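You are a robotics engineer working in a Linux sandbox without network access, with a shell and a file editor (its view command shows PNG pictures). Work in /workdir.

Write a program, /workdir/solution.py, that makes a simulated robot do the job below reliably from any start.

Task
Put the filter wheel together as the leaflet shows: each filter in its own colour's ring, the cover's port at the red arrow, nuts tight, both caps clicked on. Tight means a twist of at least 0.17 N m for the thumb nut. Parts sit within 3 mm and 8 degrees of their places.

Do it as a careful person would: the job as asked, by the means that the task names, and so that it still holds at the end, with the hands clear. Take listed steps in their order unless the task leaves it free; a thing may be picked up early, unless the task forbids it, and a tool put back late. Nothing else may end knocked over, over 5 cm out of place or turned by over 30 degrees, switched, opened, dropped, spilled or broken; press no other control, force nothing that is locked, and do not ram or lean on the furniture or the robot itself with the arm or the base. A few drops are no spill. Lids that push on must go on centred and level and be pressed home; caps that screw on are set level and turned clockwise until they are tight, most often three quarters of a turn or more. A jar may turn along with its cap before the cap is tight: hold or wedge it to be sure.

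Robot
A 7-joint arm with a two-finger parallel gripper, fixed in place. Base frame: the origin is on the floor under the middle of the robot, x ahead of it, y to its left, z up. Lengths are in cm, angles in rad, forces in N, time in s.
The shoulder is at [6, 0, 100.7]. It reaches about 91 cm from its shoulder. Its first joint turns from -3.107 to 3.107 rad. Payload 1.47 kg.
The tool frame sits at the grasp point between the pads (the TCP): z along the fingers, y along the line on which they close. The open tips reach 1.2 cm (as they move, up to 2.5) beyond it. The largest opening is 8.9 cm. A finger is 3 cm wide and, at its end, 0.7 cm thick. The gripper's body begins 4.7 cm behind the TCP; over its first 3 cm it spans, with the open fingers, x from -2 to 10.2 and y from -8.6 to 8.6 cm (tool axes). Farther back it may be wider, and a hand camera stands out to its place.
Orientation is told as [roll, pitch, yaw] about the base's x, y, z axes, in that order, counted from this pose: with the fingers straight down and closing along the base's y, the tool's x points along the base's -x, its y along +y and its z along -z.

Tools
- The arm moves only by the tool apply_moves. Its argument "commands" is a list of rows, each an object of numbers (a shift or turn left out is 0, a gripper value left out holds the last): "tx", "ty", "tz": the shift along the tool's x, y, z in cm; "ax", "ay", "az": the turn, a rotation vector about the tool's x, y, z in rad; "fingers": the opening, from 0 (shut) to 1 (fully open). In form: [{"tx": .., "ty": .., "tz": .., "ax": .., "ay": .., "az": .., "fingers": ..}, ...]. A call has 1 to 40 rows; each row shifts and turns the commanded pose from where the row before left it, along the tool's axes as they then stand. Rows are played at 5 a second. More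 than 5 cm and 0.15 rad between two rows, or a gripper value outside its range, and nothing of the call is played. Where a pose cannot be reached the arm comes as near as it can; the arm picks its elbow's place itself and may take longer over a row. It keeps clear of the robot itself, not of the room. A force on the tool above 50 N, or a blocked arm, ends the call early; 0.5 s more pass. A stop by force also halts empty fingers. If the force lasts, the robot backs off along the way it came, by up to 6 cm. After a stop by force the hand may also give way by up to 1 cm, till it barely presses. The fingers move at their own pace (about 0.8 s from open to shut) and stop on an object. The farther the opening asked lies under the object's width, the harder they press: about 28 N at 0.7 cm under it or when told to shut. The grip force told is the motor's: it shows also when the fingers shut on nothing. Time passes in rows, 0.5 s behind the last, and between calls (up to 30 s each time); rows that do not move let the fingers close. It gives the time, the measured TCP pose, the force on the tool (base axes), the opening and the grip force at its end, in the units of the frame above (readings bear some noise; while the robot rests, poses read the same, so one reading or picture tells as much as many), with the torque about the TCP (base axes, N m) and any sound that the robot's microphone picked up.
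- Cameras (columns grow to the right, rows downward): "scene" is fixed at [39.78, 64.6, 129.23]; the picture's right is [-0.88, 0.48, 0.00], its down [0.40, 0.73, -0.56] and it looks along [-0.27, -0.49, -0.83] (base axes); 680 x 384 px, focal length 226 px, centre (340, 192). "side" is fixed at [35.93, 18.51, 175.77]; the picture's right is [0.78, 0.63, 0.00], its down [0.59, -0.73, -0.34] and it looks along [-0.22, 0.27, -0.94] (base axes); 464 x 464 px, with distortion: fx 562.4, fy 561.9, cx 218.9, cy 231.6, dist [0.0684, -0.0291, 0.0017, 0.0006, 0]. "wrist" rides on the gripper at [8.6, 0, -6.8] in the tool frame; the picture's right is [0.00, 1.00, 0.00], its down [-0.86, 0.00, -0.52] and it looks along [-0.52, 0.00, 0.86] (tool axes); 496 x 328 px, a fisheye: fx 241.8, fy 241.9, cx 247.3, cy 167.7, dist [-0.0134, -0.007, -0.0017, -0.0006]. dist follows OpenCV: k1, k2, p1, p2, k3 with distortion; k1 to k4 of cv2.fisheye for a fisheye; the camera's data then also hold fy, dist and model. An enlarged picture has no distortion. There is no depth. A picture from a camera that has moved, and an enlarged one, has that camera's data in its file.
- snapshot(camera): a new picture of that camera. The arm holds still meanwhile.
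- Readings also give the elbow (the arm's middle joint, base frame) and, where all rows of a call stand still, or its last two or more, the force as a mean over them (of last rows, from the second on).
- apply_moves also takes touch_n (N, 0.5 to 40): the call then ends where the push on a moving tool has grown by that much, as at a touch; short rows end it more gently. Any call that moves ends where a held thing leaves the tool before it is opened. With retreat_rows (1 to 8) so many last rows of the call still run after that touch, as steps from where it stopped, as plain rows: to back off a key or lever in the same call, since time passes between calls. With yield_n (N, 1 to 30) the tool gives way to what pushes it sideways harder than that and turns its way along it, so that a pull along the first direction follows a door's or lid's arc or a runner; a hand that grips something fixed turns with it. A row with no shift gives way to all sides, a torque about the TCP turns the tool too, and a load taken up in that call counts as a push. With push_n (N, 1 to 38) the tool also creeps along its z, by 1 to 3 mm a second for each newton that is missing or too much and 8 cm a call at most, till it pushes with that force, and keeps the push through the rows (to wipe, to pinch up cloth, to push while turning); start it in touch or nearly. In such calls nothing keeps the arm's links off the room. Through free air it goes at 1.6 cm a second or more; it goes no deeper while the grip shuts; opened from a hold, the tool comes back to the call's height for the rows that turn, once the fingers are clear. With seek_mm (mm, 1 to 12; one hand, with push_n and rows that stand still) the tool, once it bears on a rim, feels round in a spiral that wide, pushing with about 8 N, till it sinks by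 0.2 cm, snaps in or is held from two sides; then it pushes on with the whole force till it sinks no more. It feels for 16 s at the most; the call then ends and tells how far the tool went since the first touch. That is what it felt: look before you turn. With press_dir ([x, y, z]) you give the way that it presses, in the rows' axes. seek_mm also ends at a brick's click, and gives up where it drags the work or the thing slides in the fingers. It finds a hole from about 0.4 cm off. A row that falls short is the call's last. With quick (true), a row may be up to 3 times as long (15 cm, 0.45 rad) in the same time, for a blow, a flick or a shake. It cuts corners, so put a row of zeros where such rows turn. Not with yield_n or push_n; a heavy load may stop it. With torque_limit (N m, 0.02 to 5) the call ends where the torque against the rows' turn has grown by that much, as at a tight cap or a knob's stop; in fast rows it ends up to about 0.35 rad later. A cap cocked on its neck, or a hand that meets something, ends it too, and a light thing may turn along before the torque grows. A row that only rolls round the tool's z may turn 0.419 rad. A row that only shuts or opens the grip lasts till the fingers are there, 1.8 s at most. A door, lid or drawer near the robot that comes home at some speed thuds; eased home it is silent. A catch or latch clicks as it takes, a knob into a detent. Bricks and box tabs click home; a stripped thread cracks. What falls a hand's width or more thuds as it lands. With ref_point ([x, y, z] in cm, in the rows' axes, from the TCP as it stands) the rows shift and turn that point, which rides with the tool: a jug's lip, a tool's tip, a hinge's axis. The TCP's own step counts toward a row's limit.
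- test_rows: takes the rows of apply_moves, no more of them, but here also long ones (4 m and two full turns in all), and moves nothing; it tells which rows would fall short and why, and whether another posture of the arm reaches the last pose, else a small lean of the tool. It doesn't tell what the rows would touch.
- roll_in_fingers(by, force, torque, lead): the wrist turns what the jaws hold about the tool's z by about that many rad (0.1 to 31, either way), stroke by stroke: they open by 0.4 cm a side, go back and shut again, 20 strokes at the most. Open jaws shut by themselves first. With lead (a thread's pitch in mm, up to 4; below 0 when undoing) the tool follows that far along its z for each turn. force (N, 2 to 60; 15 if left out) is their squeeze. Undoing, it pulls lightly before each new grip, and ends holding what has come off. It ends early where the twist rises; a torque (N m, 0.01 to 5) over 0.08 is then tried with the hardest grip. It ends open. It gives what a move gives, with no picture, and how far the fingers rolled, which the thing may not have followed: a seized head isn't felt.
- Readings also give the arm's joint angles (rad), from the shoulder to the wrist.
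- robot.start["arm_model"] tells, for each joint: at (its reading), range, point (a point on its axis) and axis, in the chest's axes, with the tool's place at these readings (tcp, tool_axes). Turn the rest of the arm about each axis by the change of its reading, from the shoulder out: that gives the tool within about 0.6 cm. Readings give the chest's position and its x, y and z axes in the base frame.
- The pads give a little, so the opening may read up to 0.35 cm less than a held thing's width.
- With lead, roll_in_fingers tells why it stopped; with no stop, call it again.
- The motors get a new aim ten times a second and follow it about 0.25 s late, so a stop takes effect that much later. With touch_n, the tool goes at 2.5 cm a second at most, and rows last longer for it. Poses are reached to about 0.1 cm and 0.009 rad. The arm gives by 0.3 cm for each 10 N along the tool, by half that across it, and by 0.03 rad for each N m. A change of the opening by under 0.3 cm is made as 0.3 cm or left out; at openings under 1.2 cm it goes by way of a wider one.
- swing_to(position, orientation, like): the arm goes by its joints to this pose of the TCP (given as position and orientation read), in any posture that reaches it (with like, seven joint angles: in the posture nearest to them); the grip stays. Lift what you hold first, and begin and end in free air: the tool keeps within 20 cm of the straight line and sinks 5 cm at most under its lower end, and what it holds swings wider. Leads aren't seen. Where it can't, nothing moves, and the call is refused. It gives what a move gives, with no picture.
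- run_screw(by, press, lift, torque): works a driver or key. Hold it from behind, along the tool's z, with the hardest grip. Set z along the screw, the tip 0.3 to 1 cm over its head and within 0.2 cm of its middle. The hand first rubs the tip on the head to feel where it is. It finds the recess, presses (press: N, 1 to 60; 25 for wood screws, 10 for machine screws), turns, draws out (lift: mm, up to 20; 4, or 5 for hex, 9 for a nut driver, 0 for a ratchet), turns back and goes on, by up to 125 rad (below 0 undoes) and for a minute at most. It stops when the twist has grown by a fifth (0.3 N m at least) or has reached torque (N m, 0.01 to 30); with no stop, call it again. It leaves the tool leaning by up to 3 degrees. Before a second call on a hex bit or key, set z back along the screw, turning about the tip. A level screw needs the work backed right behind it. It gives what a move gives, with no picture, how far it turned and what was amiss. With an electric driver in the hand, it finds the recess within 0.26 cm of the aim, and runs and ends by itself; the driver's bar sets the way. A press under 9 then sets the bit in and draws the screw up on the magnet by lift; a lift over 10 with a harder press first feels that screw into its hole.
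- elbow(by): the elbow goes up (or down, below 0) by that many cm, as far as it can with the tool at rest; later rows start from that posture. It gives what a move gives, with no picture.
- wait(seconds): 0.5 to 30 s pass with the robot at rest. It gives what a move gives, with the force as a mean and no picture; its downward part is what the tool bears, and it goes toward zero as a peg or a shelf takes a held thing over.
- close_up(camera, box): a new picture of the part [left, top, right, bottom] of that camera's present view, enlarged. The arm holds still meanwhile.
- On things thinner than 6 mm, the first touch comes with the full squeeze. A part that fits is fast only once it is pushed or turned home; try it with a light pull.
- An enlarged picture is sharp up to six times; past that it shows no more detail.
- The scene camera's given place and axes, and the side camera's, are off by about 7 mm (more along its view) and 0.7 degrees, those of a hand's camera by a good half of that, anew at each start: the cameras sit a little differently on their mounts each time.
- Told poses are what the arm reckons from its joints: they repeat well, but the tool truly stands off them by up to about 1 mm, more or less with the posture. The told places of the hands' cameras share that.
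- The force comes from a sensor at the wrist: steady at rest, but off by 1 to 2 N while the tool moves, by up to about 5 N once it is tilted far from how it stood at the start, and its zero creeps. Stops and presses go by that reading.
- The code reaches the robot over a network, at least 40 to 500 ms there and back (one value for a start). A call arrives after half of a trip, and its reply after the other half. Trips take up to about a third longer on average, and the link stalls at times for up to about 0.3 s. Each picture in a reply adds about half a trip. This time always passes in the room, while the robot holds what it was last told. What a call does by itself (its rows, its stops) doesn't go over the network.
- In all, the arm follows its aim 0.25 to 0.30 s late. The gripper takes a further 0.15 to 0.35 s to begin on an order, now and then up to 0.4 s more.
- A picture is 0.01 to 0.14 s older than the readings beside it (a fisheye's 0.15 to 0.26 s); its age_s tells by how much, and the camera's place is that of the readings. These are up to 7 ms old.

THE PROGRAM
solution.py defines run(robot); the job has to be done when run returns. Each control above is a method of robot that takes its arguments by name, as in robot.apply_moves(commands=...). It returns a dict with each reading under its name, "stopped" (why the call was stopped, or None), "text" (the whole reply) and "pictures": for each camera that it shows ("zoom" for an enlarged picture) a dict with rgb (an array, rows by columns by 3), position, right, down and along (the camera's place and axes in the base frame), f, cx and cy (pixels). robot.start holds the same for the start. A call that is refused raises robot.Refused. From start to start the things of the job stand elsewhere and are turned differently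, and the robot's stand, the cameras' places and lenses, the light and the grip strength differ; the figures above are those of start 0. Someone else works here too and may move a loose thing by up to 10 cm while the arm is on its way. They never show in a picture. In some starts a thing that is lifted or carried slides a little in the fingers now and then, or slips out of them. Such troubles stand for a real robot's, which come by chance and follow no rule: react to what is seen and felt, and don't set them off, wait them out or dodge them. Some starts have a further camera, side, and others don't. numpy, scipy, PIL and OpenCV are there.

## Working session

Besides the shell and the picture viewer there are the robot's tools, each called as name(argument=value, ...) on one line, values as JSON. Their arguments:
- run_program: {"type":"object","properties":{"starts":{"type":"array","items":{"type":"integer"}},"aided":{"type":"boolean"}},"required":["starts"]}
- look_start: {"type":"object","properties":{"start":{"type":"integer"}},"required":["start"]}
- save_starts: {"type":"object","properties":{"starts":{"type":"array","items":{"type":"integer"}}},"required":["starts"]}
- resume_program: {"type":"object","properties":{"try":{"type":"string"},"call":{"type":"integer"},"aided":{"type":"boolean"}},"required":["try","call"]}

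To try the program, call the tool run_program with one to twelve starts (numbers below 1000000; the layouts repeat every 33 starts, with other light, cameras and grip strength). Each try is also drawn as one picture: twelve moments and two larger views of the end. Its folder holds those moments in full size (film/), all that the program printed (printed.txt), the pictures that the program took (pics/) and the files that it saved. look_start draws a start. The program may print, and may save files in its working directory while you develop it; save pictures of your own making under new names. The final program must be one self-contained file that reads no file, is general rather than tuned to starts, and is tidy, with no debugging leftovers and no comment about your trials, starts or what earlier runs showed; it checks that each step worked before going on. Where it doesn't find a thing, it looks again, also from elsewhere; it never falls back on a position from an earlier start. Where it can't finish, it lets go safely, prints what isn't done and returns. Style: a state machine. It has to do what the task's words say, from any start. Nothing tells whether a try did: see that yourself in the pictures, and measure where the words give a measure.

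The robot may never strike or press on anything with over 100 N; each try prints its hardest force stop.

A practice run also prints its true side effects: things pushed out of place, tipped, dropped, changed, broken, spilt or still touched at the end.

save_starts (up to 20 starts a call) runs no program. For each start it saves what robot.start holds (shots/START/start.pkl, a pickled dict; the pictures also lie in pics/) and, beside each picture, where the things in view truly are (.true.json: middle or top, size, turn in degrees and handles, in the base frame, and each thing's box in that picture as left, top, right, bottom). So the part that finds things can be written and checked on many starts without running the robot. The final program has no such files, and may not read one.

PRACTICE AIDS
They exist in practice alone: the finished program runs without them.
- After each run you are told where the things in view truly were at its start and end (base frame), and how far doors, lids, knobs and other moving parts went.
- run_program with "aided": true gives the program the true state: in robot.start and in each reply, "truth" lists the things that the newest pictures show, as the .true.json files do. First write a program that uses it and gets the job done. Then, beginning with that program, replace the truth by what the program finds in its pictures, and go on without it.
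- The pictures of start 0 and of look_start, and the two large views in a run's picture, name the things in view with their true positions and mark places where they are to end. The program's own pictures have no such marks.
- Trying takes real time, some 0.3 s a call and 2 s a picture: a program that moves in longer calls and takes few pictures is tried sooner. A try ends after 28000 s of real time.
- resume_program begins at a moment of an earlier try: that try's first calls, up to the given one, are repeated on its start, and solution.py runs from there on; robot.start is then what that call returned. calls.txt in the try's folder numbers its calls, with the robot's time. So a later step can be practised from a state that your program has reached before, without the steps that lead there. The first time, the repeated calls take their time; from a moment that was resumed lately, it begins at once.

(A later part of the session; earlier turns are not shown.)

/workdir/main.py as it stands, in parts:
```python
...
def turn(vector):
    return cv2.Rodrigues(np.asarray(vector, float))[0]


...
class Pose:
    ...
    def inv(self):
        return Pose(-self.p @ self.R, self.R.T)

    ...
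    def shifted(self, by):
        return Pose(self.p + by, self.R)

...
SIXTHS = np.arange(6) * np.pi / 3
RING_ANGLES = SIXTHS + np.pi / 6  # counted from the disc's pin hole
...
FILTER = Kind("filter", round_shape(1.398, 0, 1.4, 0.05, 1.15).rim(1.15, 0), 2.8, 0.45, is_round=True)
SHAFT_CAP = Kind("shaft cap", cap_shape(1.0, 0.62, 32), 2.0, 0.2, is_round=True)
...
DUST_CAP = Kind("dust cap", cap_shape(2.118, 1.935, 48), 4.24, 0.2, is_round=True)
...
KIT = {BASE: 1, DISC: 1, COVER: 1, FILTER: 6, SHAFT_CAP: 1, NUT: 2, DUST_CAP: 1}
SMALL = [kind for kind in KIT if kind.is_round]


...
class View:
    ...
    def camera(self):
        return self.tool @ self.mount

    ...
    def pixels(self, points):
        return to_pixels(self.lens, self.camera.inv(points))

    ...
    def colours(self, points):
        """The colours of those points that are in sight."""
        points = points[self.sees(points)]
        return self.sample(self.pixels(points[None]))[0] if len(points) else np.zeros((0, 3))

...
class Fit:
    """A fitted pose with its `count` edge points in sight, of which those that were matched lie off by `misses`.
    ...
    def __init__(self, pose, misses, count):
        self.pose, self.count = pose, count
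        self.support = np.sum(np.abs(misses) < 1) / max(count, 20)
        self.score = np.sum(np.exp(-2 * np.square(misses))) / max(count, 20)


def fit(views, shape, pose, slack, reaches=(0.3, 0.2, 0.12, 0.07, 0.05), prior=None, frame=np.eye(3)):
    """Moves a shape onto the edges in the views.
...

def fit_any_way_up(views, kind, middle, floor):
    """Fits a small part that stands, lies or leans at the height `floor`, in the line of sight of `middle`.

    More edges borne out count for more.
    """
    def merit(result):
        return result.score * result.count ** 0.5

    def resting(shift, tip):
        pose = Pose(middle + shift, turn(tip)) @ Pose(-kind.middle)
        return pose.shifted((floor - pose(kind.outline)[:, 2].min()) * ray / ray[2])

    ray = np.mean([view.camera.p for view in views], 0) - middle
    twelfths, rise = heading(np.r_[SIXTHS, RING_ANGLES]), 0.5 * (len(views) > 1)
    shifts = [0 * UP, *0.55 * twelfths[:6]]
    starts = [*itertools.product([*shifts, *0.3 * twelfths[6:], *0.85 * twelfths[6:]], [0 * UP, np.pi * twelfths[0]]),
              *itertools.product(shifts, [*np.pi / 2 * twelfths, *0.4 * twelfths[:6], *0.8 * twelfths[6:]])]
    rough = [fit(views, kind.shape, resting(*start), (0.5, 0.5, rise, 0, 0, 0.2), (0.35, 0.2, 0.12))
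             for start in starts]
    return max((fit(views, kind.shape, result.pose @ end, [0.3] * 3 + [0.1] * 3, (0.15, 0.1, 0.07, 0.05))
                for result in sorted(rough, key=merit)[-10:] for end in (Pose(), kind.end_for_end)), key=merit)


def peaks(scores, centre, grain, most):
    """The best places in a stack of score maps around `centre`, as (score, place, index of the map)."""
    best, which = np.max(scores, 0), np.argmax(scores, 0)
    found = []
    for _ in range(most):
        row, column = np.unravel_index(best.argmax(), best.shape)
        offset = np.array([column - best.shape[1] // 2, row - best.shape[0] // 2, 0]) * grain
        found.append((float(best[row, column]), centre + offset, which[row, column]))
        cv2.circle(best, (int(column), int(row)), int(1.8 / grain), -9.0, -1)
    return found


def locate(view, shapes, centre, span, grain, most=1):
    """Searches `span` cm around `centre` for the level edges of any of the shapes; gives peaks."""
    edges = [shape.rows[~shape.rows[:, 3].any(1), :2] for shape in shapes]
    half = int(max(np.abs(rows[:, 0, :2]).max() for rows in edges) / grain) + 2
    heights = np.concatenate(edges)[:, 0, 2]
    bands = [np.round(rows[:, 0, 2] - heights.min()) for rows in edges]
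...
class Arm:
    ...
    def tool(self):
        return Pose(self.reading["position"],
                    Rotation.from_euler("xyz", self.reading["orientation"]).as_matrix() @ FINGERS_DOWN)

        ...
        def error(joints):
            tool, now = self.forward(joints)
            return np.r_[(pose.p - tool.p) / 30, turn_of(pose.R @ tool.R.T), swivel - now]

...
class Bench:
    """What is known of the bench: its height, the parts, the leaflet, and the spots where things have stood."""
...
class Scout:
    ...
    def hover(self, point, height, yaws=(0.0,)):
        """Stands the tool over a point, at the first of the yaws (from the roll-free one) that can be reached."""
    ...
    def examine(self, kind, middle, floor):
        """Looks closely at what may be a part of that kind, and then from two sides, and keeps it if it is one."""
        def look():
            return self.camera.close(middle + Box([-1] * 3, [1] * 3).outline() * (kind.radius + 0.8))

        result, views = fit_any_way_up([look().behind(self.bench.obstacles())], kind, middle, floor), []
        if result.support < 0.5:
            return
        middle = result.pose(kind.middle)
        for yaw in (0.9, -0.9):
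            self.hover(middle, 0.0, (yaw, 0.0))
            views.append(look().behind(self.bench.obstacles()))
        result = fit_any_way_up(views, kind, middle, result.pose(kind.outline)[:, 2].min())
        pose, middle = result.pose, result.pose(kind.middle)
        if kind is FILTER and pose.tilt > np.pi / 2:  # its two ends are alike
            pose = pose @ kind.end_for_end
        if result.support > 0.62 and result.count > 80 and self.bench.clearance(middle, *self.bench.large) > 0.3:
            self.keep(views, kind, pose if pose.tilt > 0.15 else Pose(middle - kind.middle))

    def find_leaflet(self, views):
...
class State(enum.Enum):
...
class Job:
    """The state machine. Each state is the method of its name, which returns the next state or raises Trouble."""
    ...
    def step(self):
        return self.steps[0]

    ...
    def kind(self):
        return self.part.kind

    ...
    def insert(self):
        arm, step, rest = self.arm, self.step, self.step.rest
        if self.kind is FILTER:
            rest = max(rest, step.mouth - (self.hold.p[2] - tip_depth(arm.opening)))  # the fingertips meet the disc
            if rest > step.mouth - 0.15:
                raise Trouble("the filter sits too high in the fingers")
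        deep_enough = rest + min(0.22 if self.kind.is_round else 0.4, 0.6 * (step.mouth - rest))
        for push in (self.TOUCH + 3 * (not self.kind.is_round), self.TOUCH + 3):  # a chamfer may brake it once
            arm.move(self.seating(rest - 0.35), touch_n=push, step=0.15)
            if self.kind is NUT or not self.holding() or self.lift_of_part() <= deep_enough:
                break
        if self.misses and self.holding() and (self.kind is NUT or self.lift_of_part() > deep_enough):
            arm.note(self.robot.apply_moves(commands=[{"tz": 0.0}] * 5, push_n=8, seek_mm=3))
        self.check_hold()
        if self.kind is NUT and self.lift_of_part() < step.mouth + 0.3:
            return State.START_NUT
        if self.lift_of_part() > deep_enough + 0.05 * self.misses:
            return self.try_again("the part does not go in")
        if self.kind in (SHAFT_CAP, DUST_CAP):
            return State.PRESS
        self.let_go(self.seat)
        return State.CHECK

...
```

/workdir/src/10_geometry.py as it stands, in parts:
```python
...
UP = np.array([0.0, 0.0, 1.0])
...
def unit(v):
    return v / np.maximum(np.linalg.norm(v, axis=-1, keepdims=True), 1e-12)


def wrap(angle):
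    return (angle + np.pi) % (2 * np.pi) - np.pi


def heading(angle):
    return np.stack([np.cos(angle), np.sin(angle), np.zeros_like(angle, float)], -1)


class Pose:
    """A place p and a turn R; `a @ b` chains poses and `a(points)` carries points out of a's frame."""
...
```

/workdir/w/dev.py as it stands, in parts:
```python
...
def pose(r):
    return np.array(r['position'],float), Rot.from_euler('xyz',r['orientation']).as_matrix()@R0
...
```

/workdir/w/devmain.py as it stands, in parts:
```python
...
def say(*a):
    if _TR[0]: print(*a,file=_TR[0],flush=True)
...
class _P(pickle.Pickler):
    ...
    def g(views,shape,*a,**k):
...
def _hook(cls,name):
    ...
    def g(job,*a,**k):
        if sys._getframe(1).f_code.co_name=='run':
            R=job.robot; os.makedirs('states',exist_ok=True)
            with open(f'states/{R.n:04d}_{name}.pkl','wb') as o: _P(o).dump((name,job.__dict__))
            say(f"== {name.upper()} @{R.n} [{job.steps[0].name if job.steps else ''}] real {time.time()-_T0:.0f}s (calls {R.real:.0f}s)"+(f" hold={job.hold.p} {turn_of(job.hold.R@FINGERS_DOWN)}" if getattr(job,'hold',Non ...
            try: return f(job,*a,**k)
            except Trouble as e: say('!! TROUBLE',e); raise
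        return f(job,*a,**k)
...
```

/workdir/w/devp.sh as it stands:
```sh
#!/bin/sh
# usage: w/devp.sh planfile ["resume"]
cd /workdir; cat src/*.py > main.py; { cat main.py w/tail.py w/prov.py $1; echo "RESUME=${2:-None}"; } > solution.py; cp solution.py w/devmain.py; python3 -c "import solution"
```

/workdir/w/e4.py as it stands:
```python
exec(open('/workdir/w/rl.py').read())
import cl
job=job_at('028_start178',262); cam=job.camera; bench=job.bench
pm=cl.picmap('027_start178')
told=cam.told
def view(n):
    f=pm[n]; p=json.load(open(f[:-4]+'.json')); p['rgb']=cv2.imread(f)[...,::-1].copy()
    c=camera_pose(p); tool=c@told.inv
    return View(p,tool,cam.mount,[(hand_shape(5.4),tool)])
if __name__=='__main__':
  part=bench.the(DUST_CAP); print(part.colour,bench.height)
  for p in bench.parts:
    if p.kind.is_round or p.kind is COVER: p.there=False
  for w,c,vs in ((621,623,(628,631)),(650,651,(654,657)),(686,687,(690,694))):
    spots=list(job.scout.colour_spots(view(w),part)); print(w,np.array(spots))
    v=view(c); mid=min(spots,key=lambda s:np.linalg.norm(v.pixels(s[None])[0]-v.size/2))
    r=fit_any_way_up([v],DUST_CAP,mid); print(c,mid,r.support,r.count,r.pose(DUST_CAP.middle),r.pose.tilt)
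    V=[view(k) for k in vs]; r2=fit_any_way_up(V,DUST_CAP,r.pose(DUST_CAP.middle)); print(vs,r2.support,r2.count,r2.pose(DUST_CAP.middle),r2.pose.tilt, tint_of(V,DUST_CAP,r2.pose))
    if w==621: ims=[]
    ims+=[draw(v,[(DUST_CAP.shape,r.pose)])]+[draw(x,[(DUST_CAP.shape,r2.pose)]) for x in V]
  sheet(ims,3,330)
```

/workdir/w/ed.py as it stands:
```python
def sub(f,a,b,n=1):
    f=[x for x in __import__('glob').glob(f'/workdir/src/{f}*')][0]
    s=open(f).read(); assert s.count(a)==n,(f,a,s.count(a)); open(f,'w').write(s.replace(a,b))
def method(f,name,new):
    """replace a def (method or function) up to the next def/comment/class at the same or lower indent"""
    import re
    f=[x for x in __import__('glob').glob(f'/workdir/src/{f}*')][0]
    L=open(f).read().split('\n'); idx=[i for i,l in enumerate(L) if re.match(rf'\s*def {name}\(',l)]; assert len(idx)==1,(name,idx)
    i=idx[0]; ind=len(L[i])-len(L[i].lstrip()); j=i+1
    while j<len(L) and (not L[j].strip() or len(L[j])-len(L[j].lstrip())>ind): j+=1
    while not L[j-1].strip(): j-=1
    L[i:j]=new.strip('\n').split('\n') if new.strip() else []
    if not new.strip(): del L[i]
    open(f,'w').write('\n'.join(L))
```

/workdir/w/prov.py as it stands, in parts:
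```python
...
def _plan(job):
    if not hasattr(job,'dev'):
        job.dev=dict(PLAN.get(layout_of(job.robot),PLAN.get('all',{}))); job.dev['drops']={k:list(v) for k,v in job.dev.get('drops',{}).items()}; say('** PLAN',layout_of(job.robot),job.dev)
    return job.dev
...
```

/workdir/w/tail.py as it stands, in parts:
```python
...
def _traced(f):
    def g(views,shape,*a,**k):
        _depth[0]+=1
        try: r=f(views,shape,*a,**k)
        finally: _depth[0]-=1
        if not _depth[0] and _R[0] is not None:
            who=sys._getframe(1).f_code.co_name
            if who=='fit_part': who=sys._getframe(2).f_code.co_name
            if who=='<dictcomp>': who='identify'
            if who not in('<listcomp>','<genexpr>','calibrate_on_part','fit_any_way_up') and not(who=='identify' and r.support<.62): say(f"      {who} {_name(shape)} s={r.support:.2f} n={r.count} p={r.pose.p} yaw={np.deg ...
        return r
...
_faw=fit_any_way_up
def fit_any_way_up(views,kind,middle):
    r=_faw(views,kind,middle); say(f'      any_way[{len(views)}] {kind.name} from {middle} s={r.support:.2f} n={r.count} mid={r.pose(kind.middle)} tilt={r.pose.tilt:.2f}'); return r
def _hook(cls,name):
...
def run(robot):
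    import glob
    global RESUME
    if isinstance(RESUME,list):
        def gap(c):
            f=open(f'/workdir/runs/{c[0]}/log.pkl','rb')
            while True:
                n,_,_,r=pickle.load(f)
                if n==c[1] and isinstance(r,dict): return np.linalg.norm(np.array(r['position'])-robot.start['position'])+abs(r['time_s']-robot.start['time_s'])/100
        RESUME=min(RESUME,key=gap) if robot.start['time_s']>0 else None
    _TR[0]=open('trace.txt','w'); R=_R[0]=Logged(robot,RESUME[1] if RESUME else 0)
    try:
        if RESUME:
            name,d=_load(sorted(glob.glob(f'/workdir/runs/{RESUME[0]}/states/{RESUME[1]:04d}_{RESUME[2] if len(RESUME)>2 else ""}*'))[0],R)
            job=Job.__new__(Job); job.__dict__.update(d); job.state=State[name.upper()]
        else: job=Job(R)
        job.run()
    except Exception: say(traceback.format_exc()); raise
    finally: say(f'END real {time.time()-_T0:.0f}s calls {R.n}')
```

```bash
cd /workdir; python3 - <<'E'
s=open('w/tail.py').read()
s=s.replace("def fit_any_way_up(views,kind,middle):\n    r=_faw(views,kind,middle);","def fit_any_way_up(views,kind,middle,floor):\n    r=_faw(views,kind,middle,floor);")
s=s.replace("job=Job.__new__(Job); job.__dict__.update(d); job.state","job=Job.__new__(Job); job.assembly_in_doubt=False; job.__dict__.update(d); job.all_steps=getattr(job,'all_steps',job.steps); job.state")
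open('w/tail.py','w').write(s)
s=open('w/e4.py').read()
s=s.replace("print(w,np.array(spots))","print(w,spots)")
s=s.replace("mid=min(spots,key=lambda s:np.linalg.norm(v.pixels(s[None])[0]-v.size/2))","mid,floor=min(spots,key=lambda s:np.linalg.norm(v.pixels(s[0][None])[0]-v.size/2))")
s=s.replace("fit_any_way_up([v],DUST_CAP,mid)","fit_any_way_up([v],DUST_CAP,mid,floor)")
s=s.replace("fit_any_way_up(V,DUST_CAP,r.pose(DUST_CAP.middle))","fit_any_way_up(V,DUST_CAP,r.pose(DUST_CAP.middle),r.pose(DUST_CAP.outline)[:,2].min())")
open('w/e4.py','w').write(s)
E
cat src/*.py > main.py; time python3 w/e4.py
```

```text
[ 0.02 -0.02] 74.01517863557487
621 [(array([14.19, 38.09, 74.92]), np.float64(74.01517863557487)), (array([21.59, 49.18, 74.92]), np.float64(74.01517863557487)), (array([15.75, 37.11, 74.92]), np.float64(74.01517863557487)), (array([36.29, 49.28, 80.05]), np.float64(79.15232147304701)), (array([37.83, 60.71, 78.71]), np.float64(77.812197254576)), (array([36.13, 47.81, 80.05]), np.float64(79.15232147304701)), (array([13.22, 39.64, 74.92]), np.float64(74.01517863557487)), (array([36.29, 60.54, 78.71]), np.float64(77.812197254576)), (array([26.32, 54.52, 78.71]), np.float64(77.812197254576)), (array([34.82, 48.63, 80.05]), np.float64(79.15232147304701)), (array([39.38, 60.88, 78.71]), np.float64(77.812197254576)), (array([12.44, 37.89, 74.92]), np.float64(74.01517863557487)), (array([34.98, 50.1 , 80.05]), np.float64(79.15232147304701)), (array([35.26, 46.62, 78.71]), np.float64(77.812197254576))]
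623 [21.59 49.18 74.92] 0.9855072463768116 138 [21.41 49.14 76.14] 1.5779350227806044
(628, 631) 0.5945945945945946 222 [21.46 49.11 76.21] 1.5936514142803122 [ 0.02 -0.02]
650 [(array([21.66, 49.18, 74.92]), np.float64(74.01517863557487)), (array([ 7.65, 33.42, 74.92]), np.float64(74.01517863557487)), (array([11.93, 28.17, 74.92]), np.float64(74.01517863557487)), (array([ 2.79, 28.36, 74.92]), np.float64(74.01517863557487)), (array([ 5.9 , 33.23, 74.92]), np.float64(74.01517863557487)), (array([25.88, 54.26, 78.71]), np.float64(77.80660682650687)), (array([21.47, 50.93, 74.92]), np.float64(74.01517863557487)), (array([ 9.21, 32.45, 74.92]), np.float64(74.01517863557487)), (array([21.47, 47.43, 74.92]), np.float64(74.01517863557487)), (array([14.85, 24.08, 74.92]), np.float64(74.01517863557487)), (array([13.3 , 27.  , 74.92]), np.float64(74.01517863557487)), (array([19.91, 49.38, 74.92]), np.float64(74.01517863557487)), (array([11.55, 29.92, 74.92]), np.float64(74.01517863557487)), (array([26.05, 55.8 , 78.71]), np.float64(77.80660682650687))]
651 [21.66 49.18 74.92] 0.7153284671532847 137 [21.33 49.26 76.22] 1.571309556455032
(654, 657) 0.6098654708520179 223 [21.38 49.2  76.19] 1.5704923711282337 [-0.   -0.02]
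686 [(array([21.45, 49.15, 74.92]), np.float64(74.01517863557487)), (array([20.29, 32.02, 74.92]), np.float64(74.01517863557487)), (array([21.65, 30.85, 74.92]), np.float64(74.01517863557487)), (array([32.67, 48.74, 80.04]), np.float64(79.13969923727998)), (array([19.12, 33.38, 74.92]), np.float64(74.01517863557487)), (array([32.34, 50.21, 80.04]), np.float64(79.13969923727998)), (array([22.82, 50.31, 74.92]), np.float64(74.01517863557487)), (array([18.54, 31.63, 74.92]), np.float64(74.01517863557487)), (array([31.69, 51.69, 80.04]), np.float64(79.13969923727998)), (array([21.06, 50.9 , 74.92]), np.float64(74.01517863557487)), (array([32.96, 47.25, 78.7 ]), np.float64(77.80286777596561)), (array([23.4 , 30.27, 74.92]), np.float64(74.01517863557487)), (array([21.26, 47.4 , 74.92]), np.float64(74.01517863557487)), (array([31.19, 53.16, 80.04]), np.float64(79.13969923727998))]
687 [21.45 49.15 74.92] 0.9418604651162791 86 [21.35 49.1  76.18] 1.5719280264333833
(690, 694) 0.6591928251121076 223 [21.38 49.18 76.14] 1.571209334118315 [ 0.01 -0.01]
real	0m52.345s
user	0m52.280s
sys	0m0.207s
```

View /workdir/w/a.png

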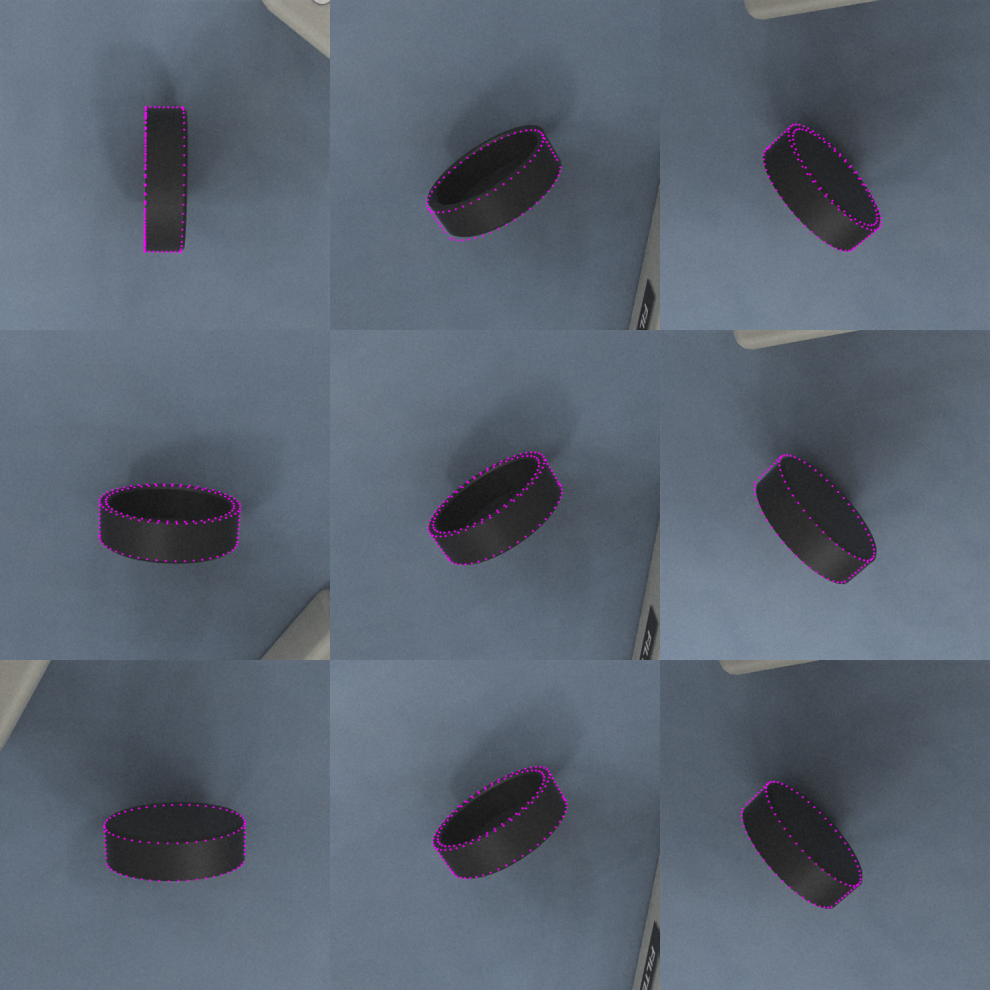

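```bash
cd /workdir; cat > w/e7.py <<'E'
exec(open('/workdir/w/e4.py').read().split("if __name__")[0])
import pickle
K=DUST_CAP
out=[]
for w,c,vs in ((621,623,(628,631)),(650,651,(654,657)),(686,687,(690,694))):
    V=[view(k) for k in vs]
    r=fit_any_way_up(V,K,np.array([21.4,49.15,76.15]),74.02)
    for e in (Pose(),K.end_for_end):
        f=fit(V,K.shape,r.pose@e,[0.3] * 3 + [0.1] * 3, (0.15, 0.1, 0.07, 0.05))
        print(vs,round(f.support,2),round(f.score,2),f.count,round(f.score*f.count**.5,2),f.pose(K.middle),f.pose.R[:,2],[round(v.faintest,2) for v in V],[ (round(g.support,2),g.count) for g in [fit([v],K.shape,f.pose,[0.3] * 3 + [0.1] * 3, (0.1, 0.07, 0.05)) for v in V]])
    for v in V:
        for z,n in ((0,-1),(1.2,1)):
            cos=unit(v.camera.p-r.pose((0,0,z)))@r.pose.R[:,2]*n
            if cos>.15:
                rings=[v.colours(r.pose(rad*heading(np.linspace(0,6.28,60))+z*UP)).mean(1) for rad in (0.5,1.0,1.4,1.7,1.85,1.95,2.03)]
                print('   end',z,round(cos,2),np.array([x.mean() for x in rings]),np.array([x.std() for x in rings]))
E
python3 w/e7.py
```

```text
(628, 631) 0.59 0.48 222 7.08 [21.46 49.11 76.21] [-0.99  0.14 -0.02] [np.float32(2.93), np.float32(2.88)] [(np.float64(0.42), 85), (np.float64(0.66), 137)]
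(628, 631) 0.59 0.49 223 7.3 [21.43 49.1  76.13] [ 0.99 -0.14  0.03] [np.float32(2.93), np.float32(2.88)] [(np.float64(0.66), 137), (np.float64(0.93), 85)]
   end 1.2 0.3 [26.43 26.77 28.55 30.4  35.52 39.44 44.21] [1.75 2.29 2.95 3.27 7.98 7.98 9.21]
   end 0 0.29 [38.51 38.53 38.54 38.34 37.46 37.23 40.02] [1.19 2.04 2.34 2.47 3.28 3.53 5.34]
(654, 657) 0.63 0.54 223 8.07 [21.38 49.2  76.19] [ 0.99 -0.15 -0.  ] [np.float32(2.92), np.float32(2.87)] [(np.float64(0.71), 137), (np.float64(0.92), 86)]
(654, 657) 0.53 0.38 222 5.6 [21.42 49.17 76.18] [-0.99  0.15 -0.02] [np.float32(2.92), np.float32(2.87)] [(np.float64(0.87), 85), (np.float64(0.67), 137)]
   end 0 0.31 [28.98 28.64 29.48 34.88 38.07 42.29 45.29] [ 1.9   2.91  2.91 10.13  8.79  3.71  2.9 ]
   end 1.2 0.27 [40.6  40.91 41.17 41.07 41.32 42.31 45.09] [1.51 2.05 2.43 2.54 2.74 2.73 7.43]
(690, 694) 0.68 0.56 223 8.41 [21.38 49.18 76.14] [ 0.99 -0.15 -0.  ] [np.float32(2.94), np.float32(2.89)] [(np.float64(0.71), 137), (np.float64(0.93), 86)]
(690, 694) 0.56 0.45 222 6.68 [21.42 49.14 76.17] [-0.99  0.14 -0.02] [np.float32(2.94), np.float32(2.89)] [(np.float64(0.84), 85), (np.float64(0.67), 137)]
   end 0 0.3 [30.74 30.76 31.29 37.19 40.44 45.18 47.81] [2.52 2.95 3.03 9.99 9.68 4.19 2.8 ]
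   end 1.2 0.28 [35.2  36.02 36.03 36.03 36.09 36.23 39.3 ] [1.52 1.86 2.17 1.99 2.61 2.53 6.32]
```

```bash
cd /workdir; python3 - <<'E'
exec(open('/workdir/w/ed.py').read())
sub('30',"        self.pose, self.count = pose, count\n","        self.pose, self.misses, self.count = pose, misses, count\n")
method('30','fit_any_way_up','''
def fit_any_way_up(views, kind, middle, floor):
    """Fits a small part that stands, lies or leans at the height `floor`, in the line of sight of `middle`.

    More edges borne out count for more.
    """
    def merit(result):
        return result.score * result.count ** 0.5

    def resting(shift, tip):
        pose = Pose(middle + shift, turn(tip)) @ Pose(-kind.middle)
        return pose.shifted((floor - pose(kind.outline)[:, 2].min()) * ray / ray[2])

    def refined(pose):
        """Each view is judged with a little play of its own, for the arm's error."""
        pose = fit(views, kind.shape, pose, [0.3] * 3 + [0.1] * 3, (0.15, 0.1, 0.07)).pose
        fits = [fit([view], kind.shape, pose, [0.06] * 3 + [0.02] * 3, (0.1, 0.05)) for view in views]
        return Fit(pose, np.concatenate([each.misses for each in fits]), sum(each.count for each in fits))

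    ray = np.mean([view.camera.p for view in views], 0) - middle
    twelfths, rise = heading(np.r_[SIXTHS, RING_ANGLES]), 0.5 * (len(views) > 1)
    shifts = [0 * UP, *0.55 * twelfths[:6]]
    starts = [*itertools.product([*shifts, *0.3 * twelfths[6:], *0.85 * twelfths[6:]], [0 * UP, np.pi * twelfths[0]]),
              *itertools.product(shifts, [*np.pi / 2 * twelfths, *0.4 * twelfths[:6], *0.8 * twelfths[6:]])]
    rough = [fit(views, kind.shape, resting(*start), (0.5, 0.5, rise, 0, 0, 0.2), (0.35, 0.2, 0.12))
             for start in starts]
    return max((refined(result.pose @ end) for result in sorted(rough, key=merit)[-10:]
                for end in (Pose(), kind.end_for_end)), key=merit)


def closed_end_as_top(views, kind, pose):
    """Of the two poses of a cap that shows both its ends, the one whose top is the more even of them."""
    face = np.concatenate([share * kind.radius * heading(np.arange(30.0)) for share in np.arange(0.1, 0.95, 0.1)])
    poses, unevenness = (pose, pose @ kind.end_for_end), []
    for end in (each @ Pose(kind.height * UP) for each in poses):
        view = max(views, key=lambda view: unit(end.inv(view.camera.p))[2])
        colours = view.colours(end(face))
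        if unit(end.inv(view.camera.p))[2] < 0.12 or len(colours) < 0.7 * len(face):
            return pose
        unevenness.append(colours.std(0).sum() / colours.mean(0).sum())
    return poses[int(np.argmin(unevenness))]
''')
sub('50','''        """Looks closely at what may be a part of that kind, and then from two sides, and keeps it if it is one."""''','''        """Looks closely at what may be a part of that kind, and then from three sides, and keeps it if it is one."""''')
sub('50','''        for yaw in (0.9, -0.9):
            self.hover(middle, 0.0, (yaw, 0.0))''','''        for yaw in (2.0, 0.0, -2.0):
            self.hover(middle, 0.0, (yaw, yaw / 2, 0.0))''')
sub('50','''            pose = pose @ kind.end_for_end
''','''            pose = pose @ kind.end_for_end
        if kind in CAPS:
            pose = closed_end_as_top(views, kind, pose)
''')
sub('20',"SMALL = [kind for kind in KIT if kind.is_round]\n","SMALL, CAPS = [kind for kind in KIT if kind.is_round], (SHAFT_CAP, DUST_CAP)\n")
sub('60',"if self.kind in (SHAFT_CAP, DUST_CAP):","if self.kind in CAPS:")
E
sed -i "s/if who not in('<listcomp>','<genexpr>',/if who not in('<listcomp>','<genexpr>','refined',/" w/tail.py
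cat src/*.py > main.py
cat > w/e7.py <<'E'
exec(open('/workdir/w/e4.py').read().split("if __name__")[0])
K=DUST_CAP
for w,c,vs in ((621,623,(628,631)),(650,651,(654,657)),(686,687,(690,694))):
    V=[view(k) for k in vs]
    r=fit_any_way_up(V,K,np.array([21.4,49.15,76.15]),74.02)
    print(vs,r.support,r.count,r.pose.R[:,2],closed_end_as_top(V,K,r.pose).R[:,2],closed_end_as_top(V,K,r.pose@K.end_for_end).R[:,2])
E
python3 w/e7.py
```

```text
(628, 631) 0.7937219730941704 223 [ 0.99 -0.15 -0.  ] [ 0.99 -0.15 -0.  ] [ 0.99 -0.15 -0.  ]
(654, 657) 0.8018018018018018 222 [ 0.99 -0.15 -0.  ] [ 0.99 -0.15 -0.  ] [ 0.99 -0.15 -0.  ]
(690, 694) 0.7937219730941704 223 [ 0.99 -0.15  0.  ] [ 0.99 -0.15  0.  ] [ 0.99 -0.15  0.  ]
```

```bash
cd /workdir; cat >> w/prov.py <<'E'

# ---- gym: turn small parts upside down, then let the program right them
def _truth(job,tag):
    job.robot.snapshot(camera='wrist'); p=job.arm.tool.p
    key={'thumb nut':'nut','shaft cap':'cap','dust cap':'cap','filter disc':'disc'}.get(job.kind.name,job.kind.name)
    t=[t for t in job.robot.truth or [] if key in t['name']]
    if t:
        t=min(t,key=lambda t:np.linalg.norm((np.array(t['centre'])-p)[:2])); say('** TRUE',tag,t['name'],t['centre'],'tilt',t['tilt'],t['foot_top_z'])
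_askew=Bench.askew; _righting=Job.righting; _let_go=Job.let_go
Bench.askew=lambda bench,part: getattr(part,'invert',0)>0 or _askew(bench,part)
def righting(job,hold):
    if getattr(job.part,'invert',0)<=0: return _righting(job,hold)
    hold=hold@job.kind.end_for_end; level=np.arctan2(hold.R[0,2],-hold.R[2,2])
    leans=np.clip([level-np.pi,level,level+np.pi],job.LEAST_LEAN,job.MOST_LEAN); tilts=np.abs(wrap(leans-level))
    return leans[tilts.argmin()],tilts.min()
def let_go(job,pose,gap=0.7):
    if gap>1: _truth(job,'held')
    _let_go(job,pose,gap)
    if gap>1: _truth(job,'free')
def _unhook(f): return next(c.cell_contents for c in f.__closure__ if callable(c.cell_contents))
Job._turn0=_unhook(Job.turn_over); Job._approach0=_unhook(Job.approach)
def turn_over(job):
    nxt=job._turn0(); _TURNED[0]=True
    if getattr(job.part,'invert',0)>0: job.part.there=False; job.part.invert-=1
    return nxt
_TURNED=[False]
def approach(job):
    part=job.part
    if _plan(job).get('gym') and part.kind.is_round:
        if not hasattr(part,'invert'): part.invert=4
        if part.there:
            say('** GYM',job.step.name,'tilt',round(part.pose.tilt,2),'invert',part.invert)
            if part.invert>0 and part.pose.tilt>(1 if part.kind is FILTER else 2.8): part.invert=0; job.setbacks=0
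            elif part.invert<=0 and not part.tipped:
                say('** GYM DONE',job.step.name); job.steps.pop(0); job.setbacks=0
                return State.APPROACH if job.steps else State.RETIRE
    return job._approach0()
Job.righting=righting; Job.let_go=let_go; Job.turn_over=turn_over; Job.approach=approach; _hook(Job,'turn_over'); _hook(Job,'approach')
E
cat > w/plan029.py <<'E'
D='disc onto the shaft'
PLAN={186%33:dict(steps=['disc'])}
PLAN[0]=dict(steps=['dust','shaft'],gym=1)
PLAN[1]=dict(steps=['dust','thumb nut 1'],gym=1)
PLAN[2]=dict(steps=['dust','filter 1','filter 2'],gym=1)
PLAN[3]=dict(steps=['shaft','thumb nut 2'],gym=1)
for n,f in zip((4,5,6),((.5,.8),(.65,1),(.85,.45))): PLAN[n]=dict(steps=['disc'],drops={D:f})
for n,f in zip((7,8),((.55,.85),(.7,1))): PLAN[n]=dict(steps=['disc','shaft','filter 1','filter 4','cover'],drops={'cover':f})
PLAN[9]=dict(steps=['disc','shaft','filter 1','filter 2'],drops={'shaft cap':(.85,),'filter 1':(.8,),'filter 2':(1,)})
PLAN[10]=dict(steps=['disc','cover','thumb nut 1','dust'],drops={'thumb nut 1':(.9,),'dust cap':(.85,)})
E
sh w/devp.sh w/plan029.py; python3 -c "print(186%33)"
```

```text
21
```

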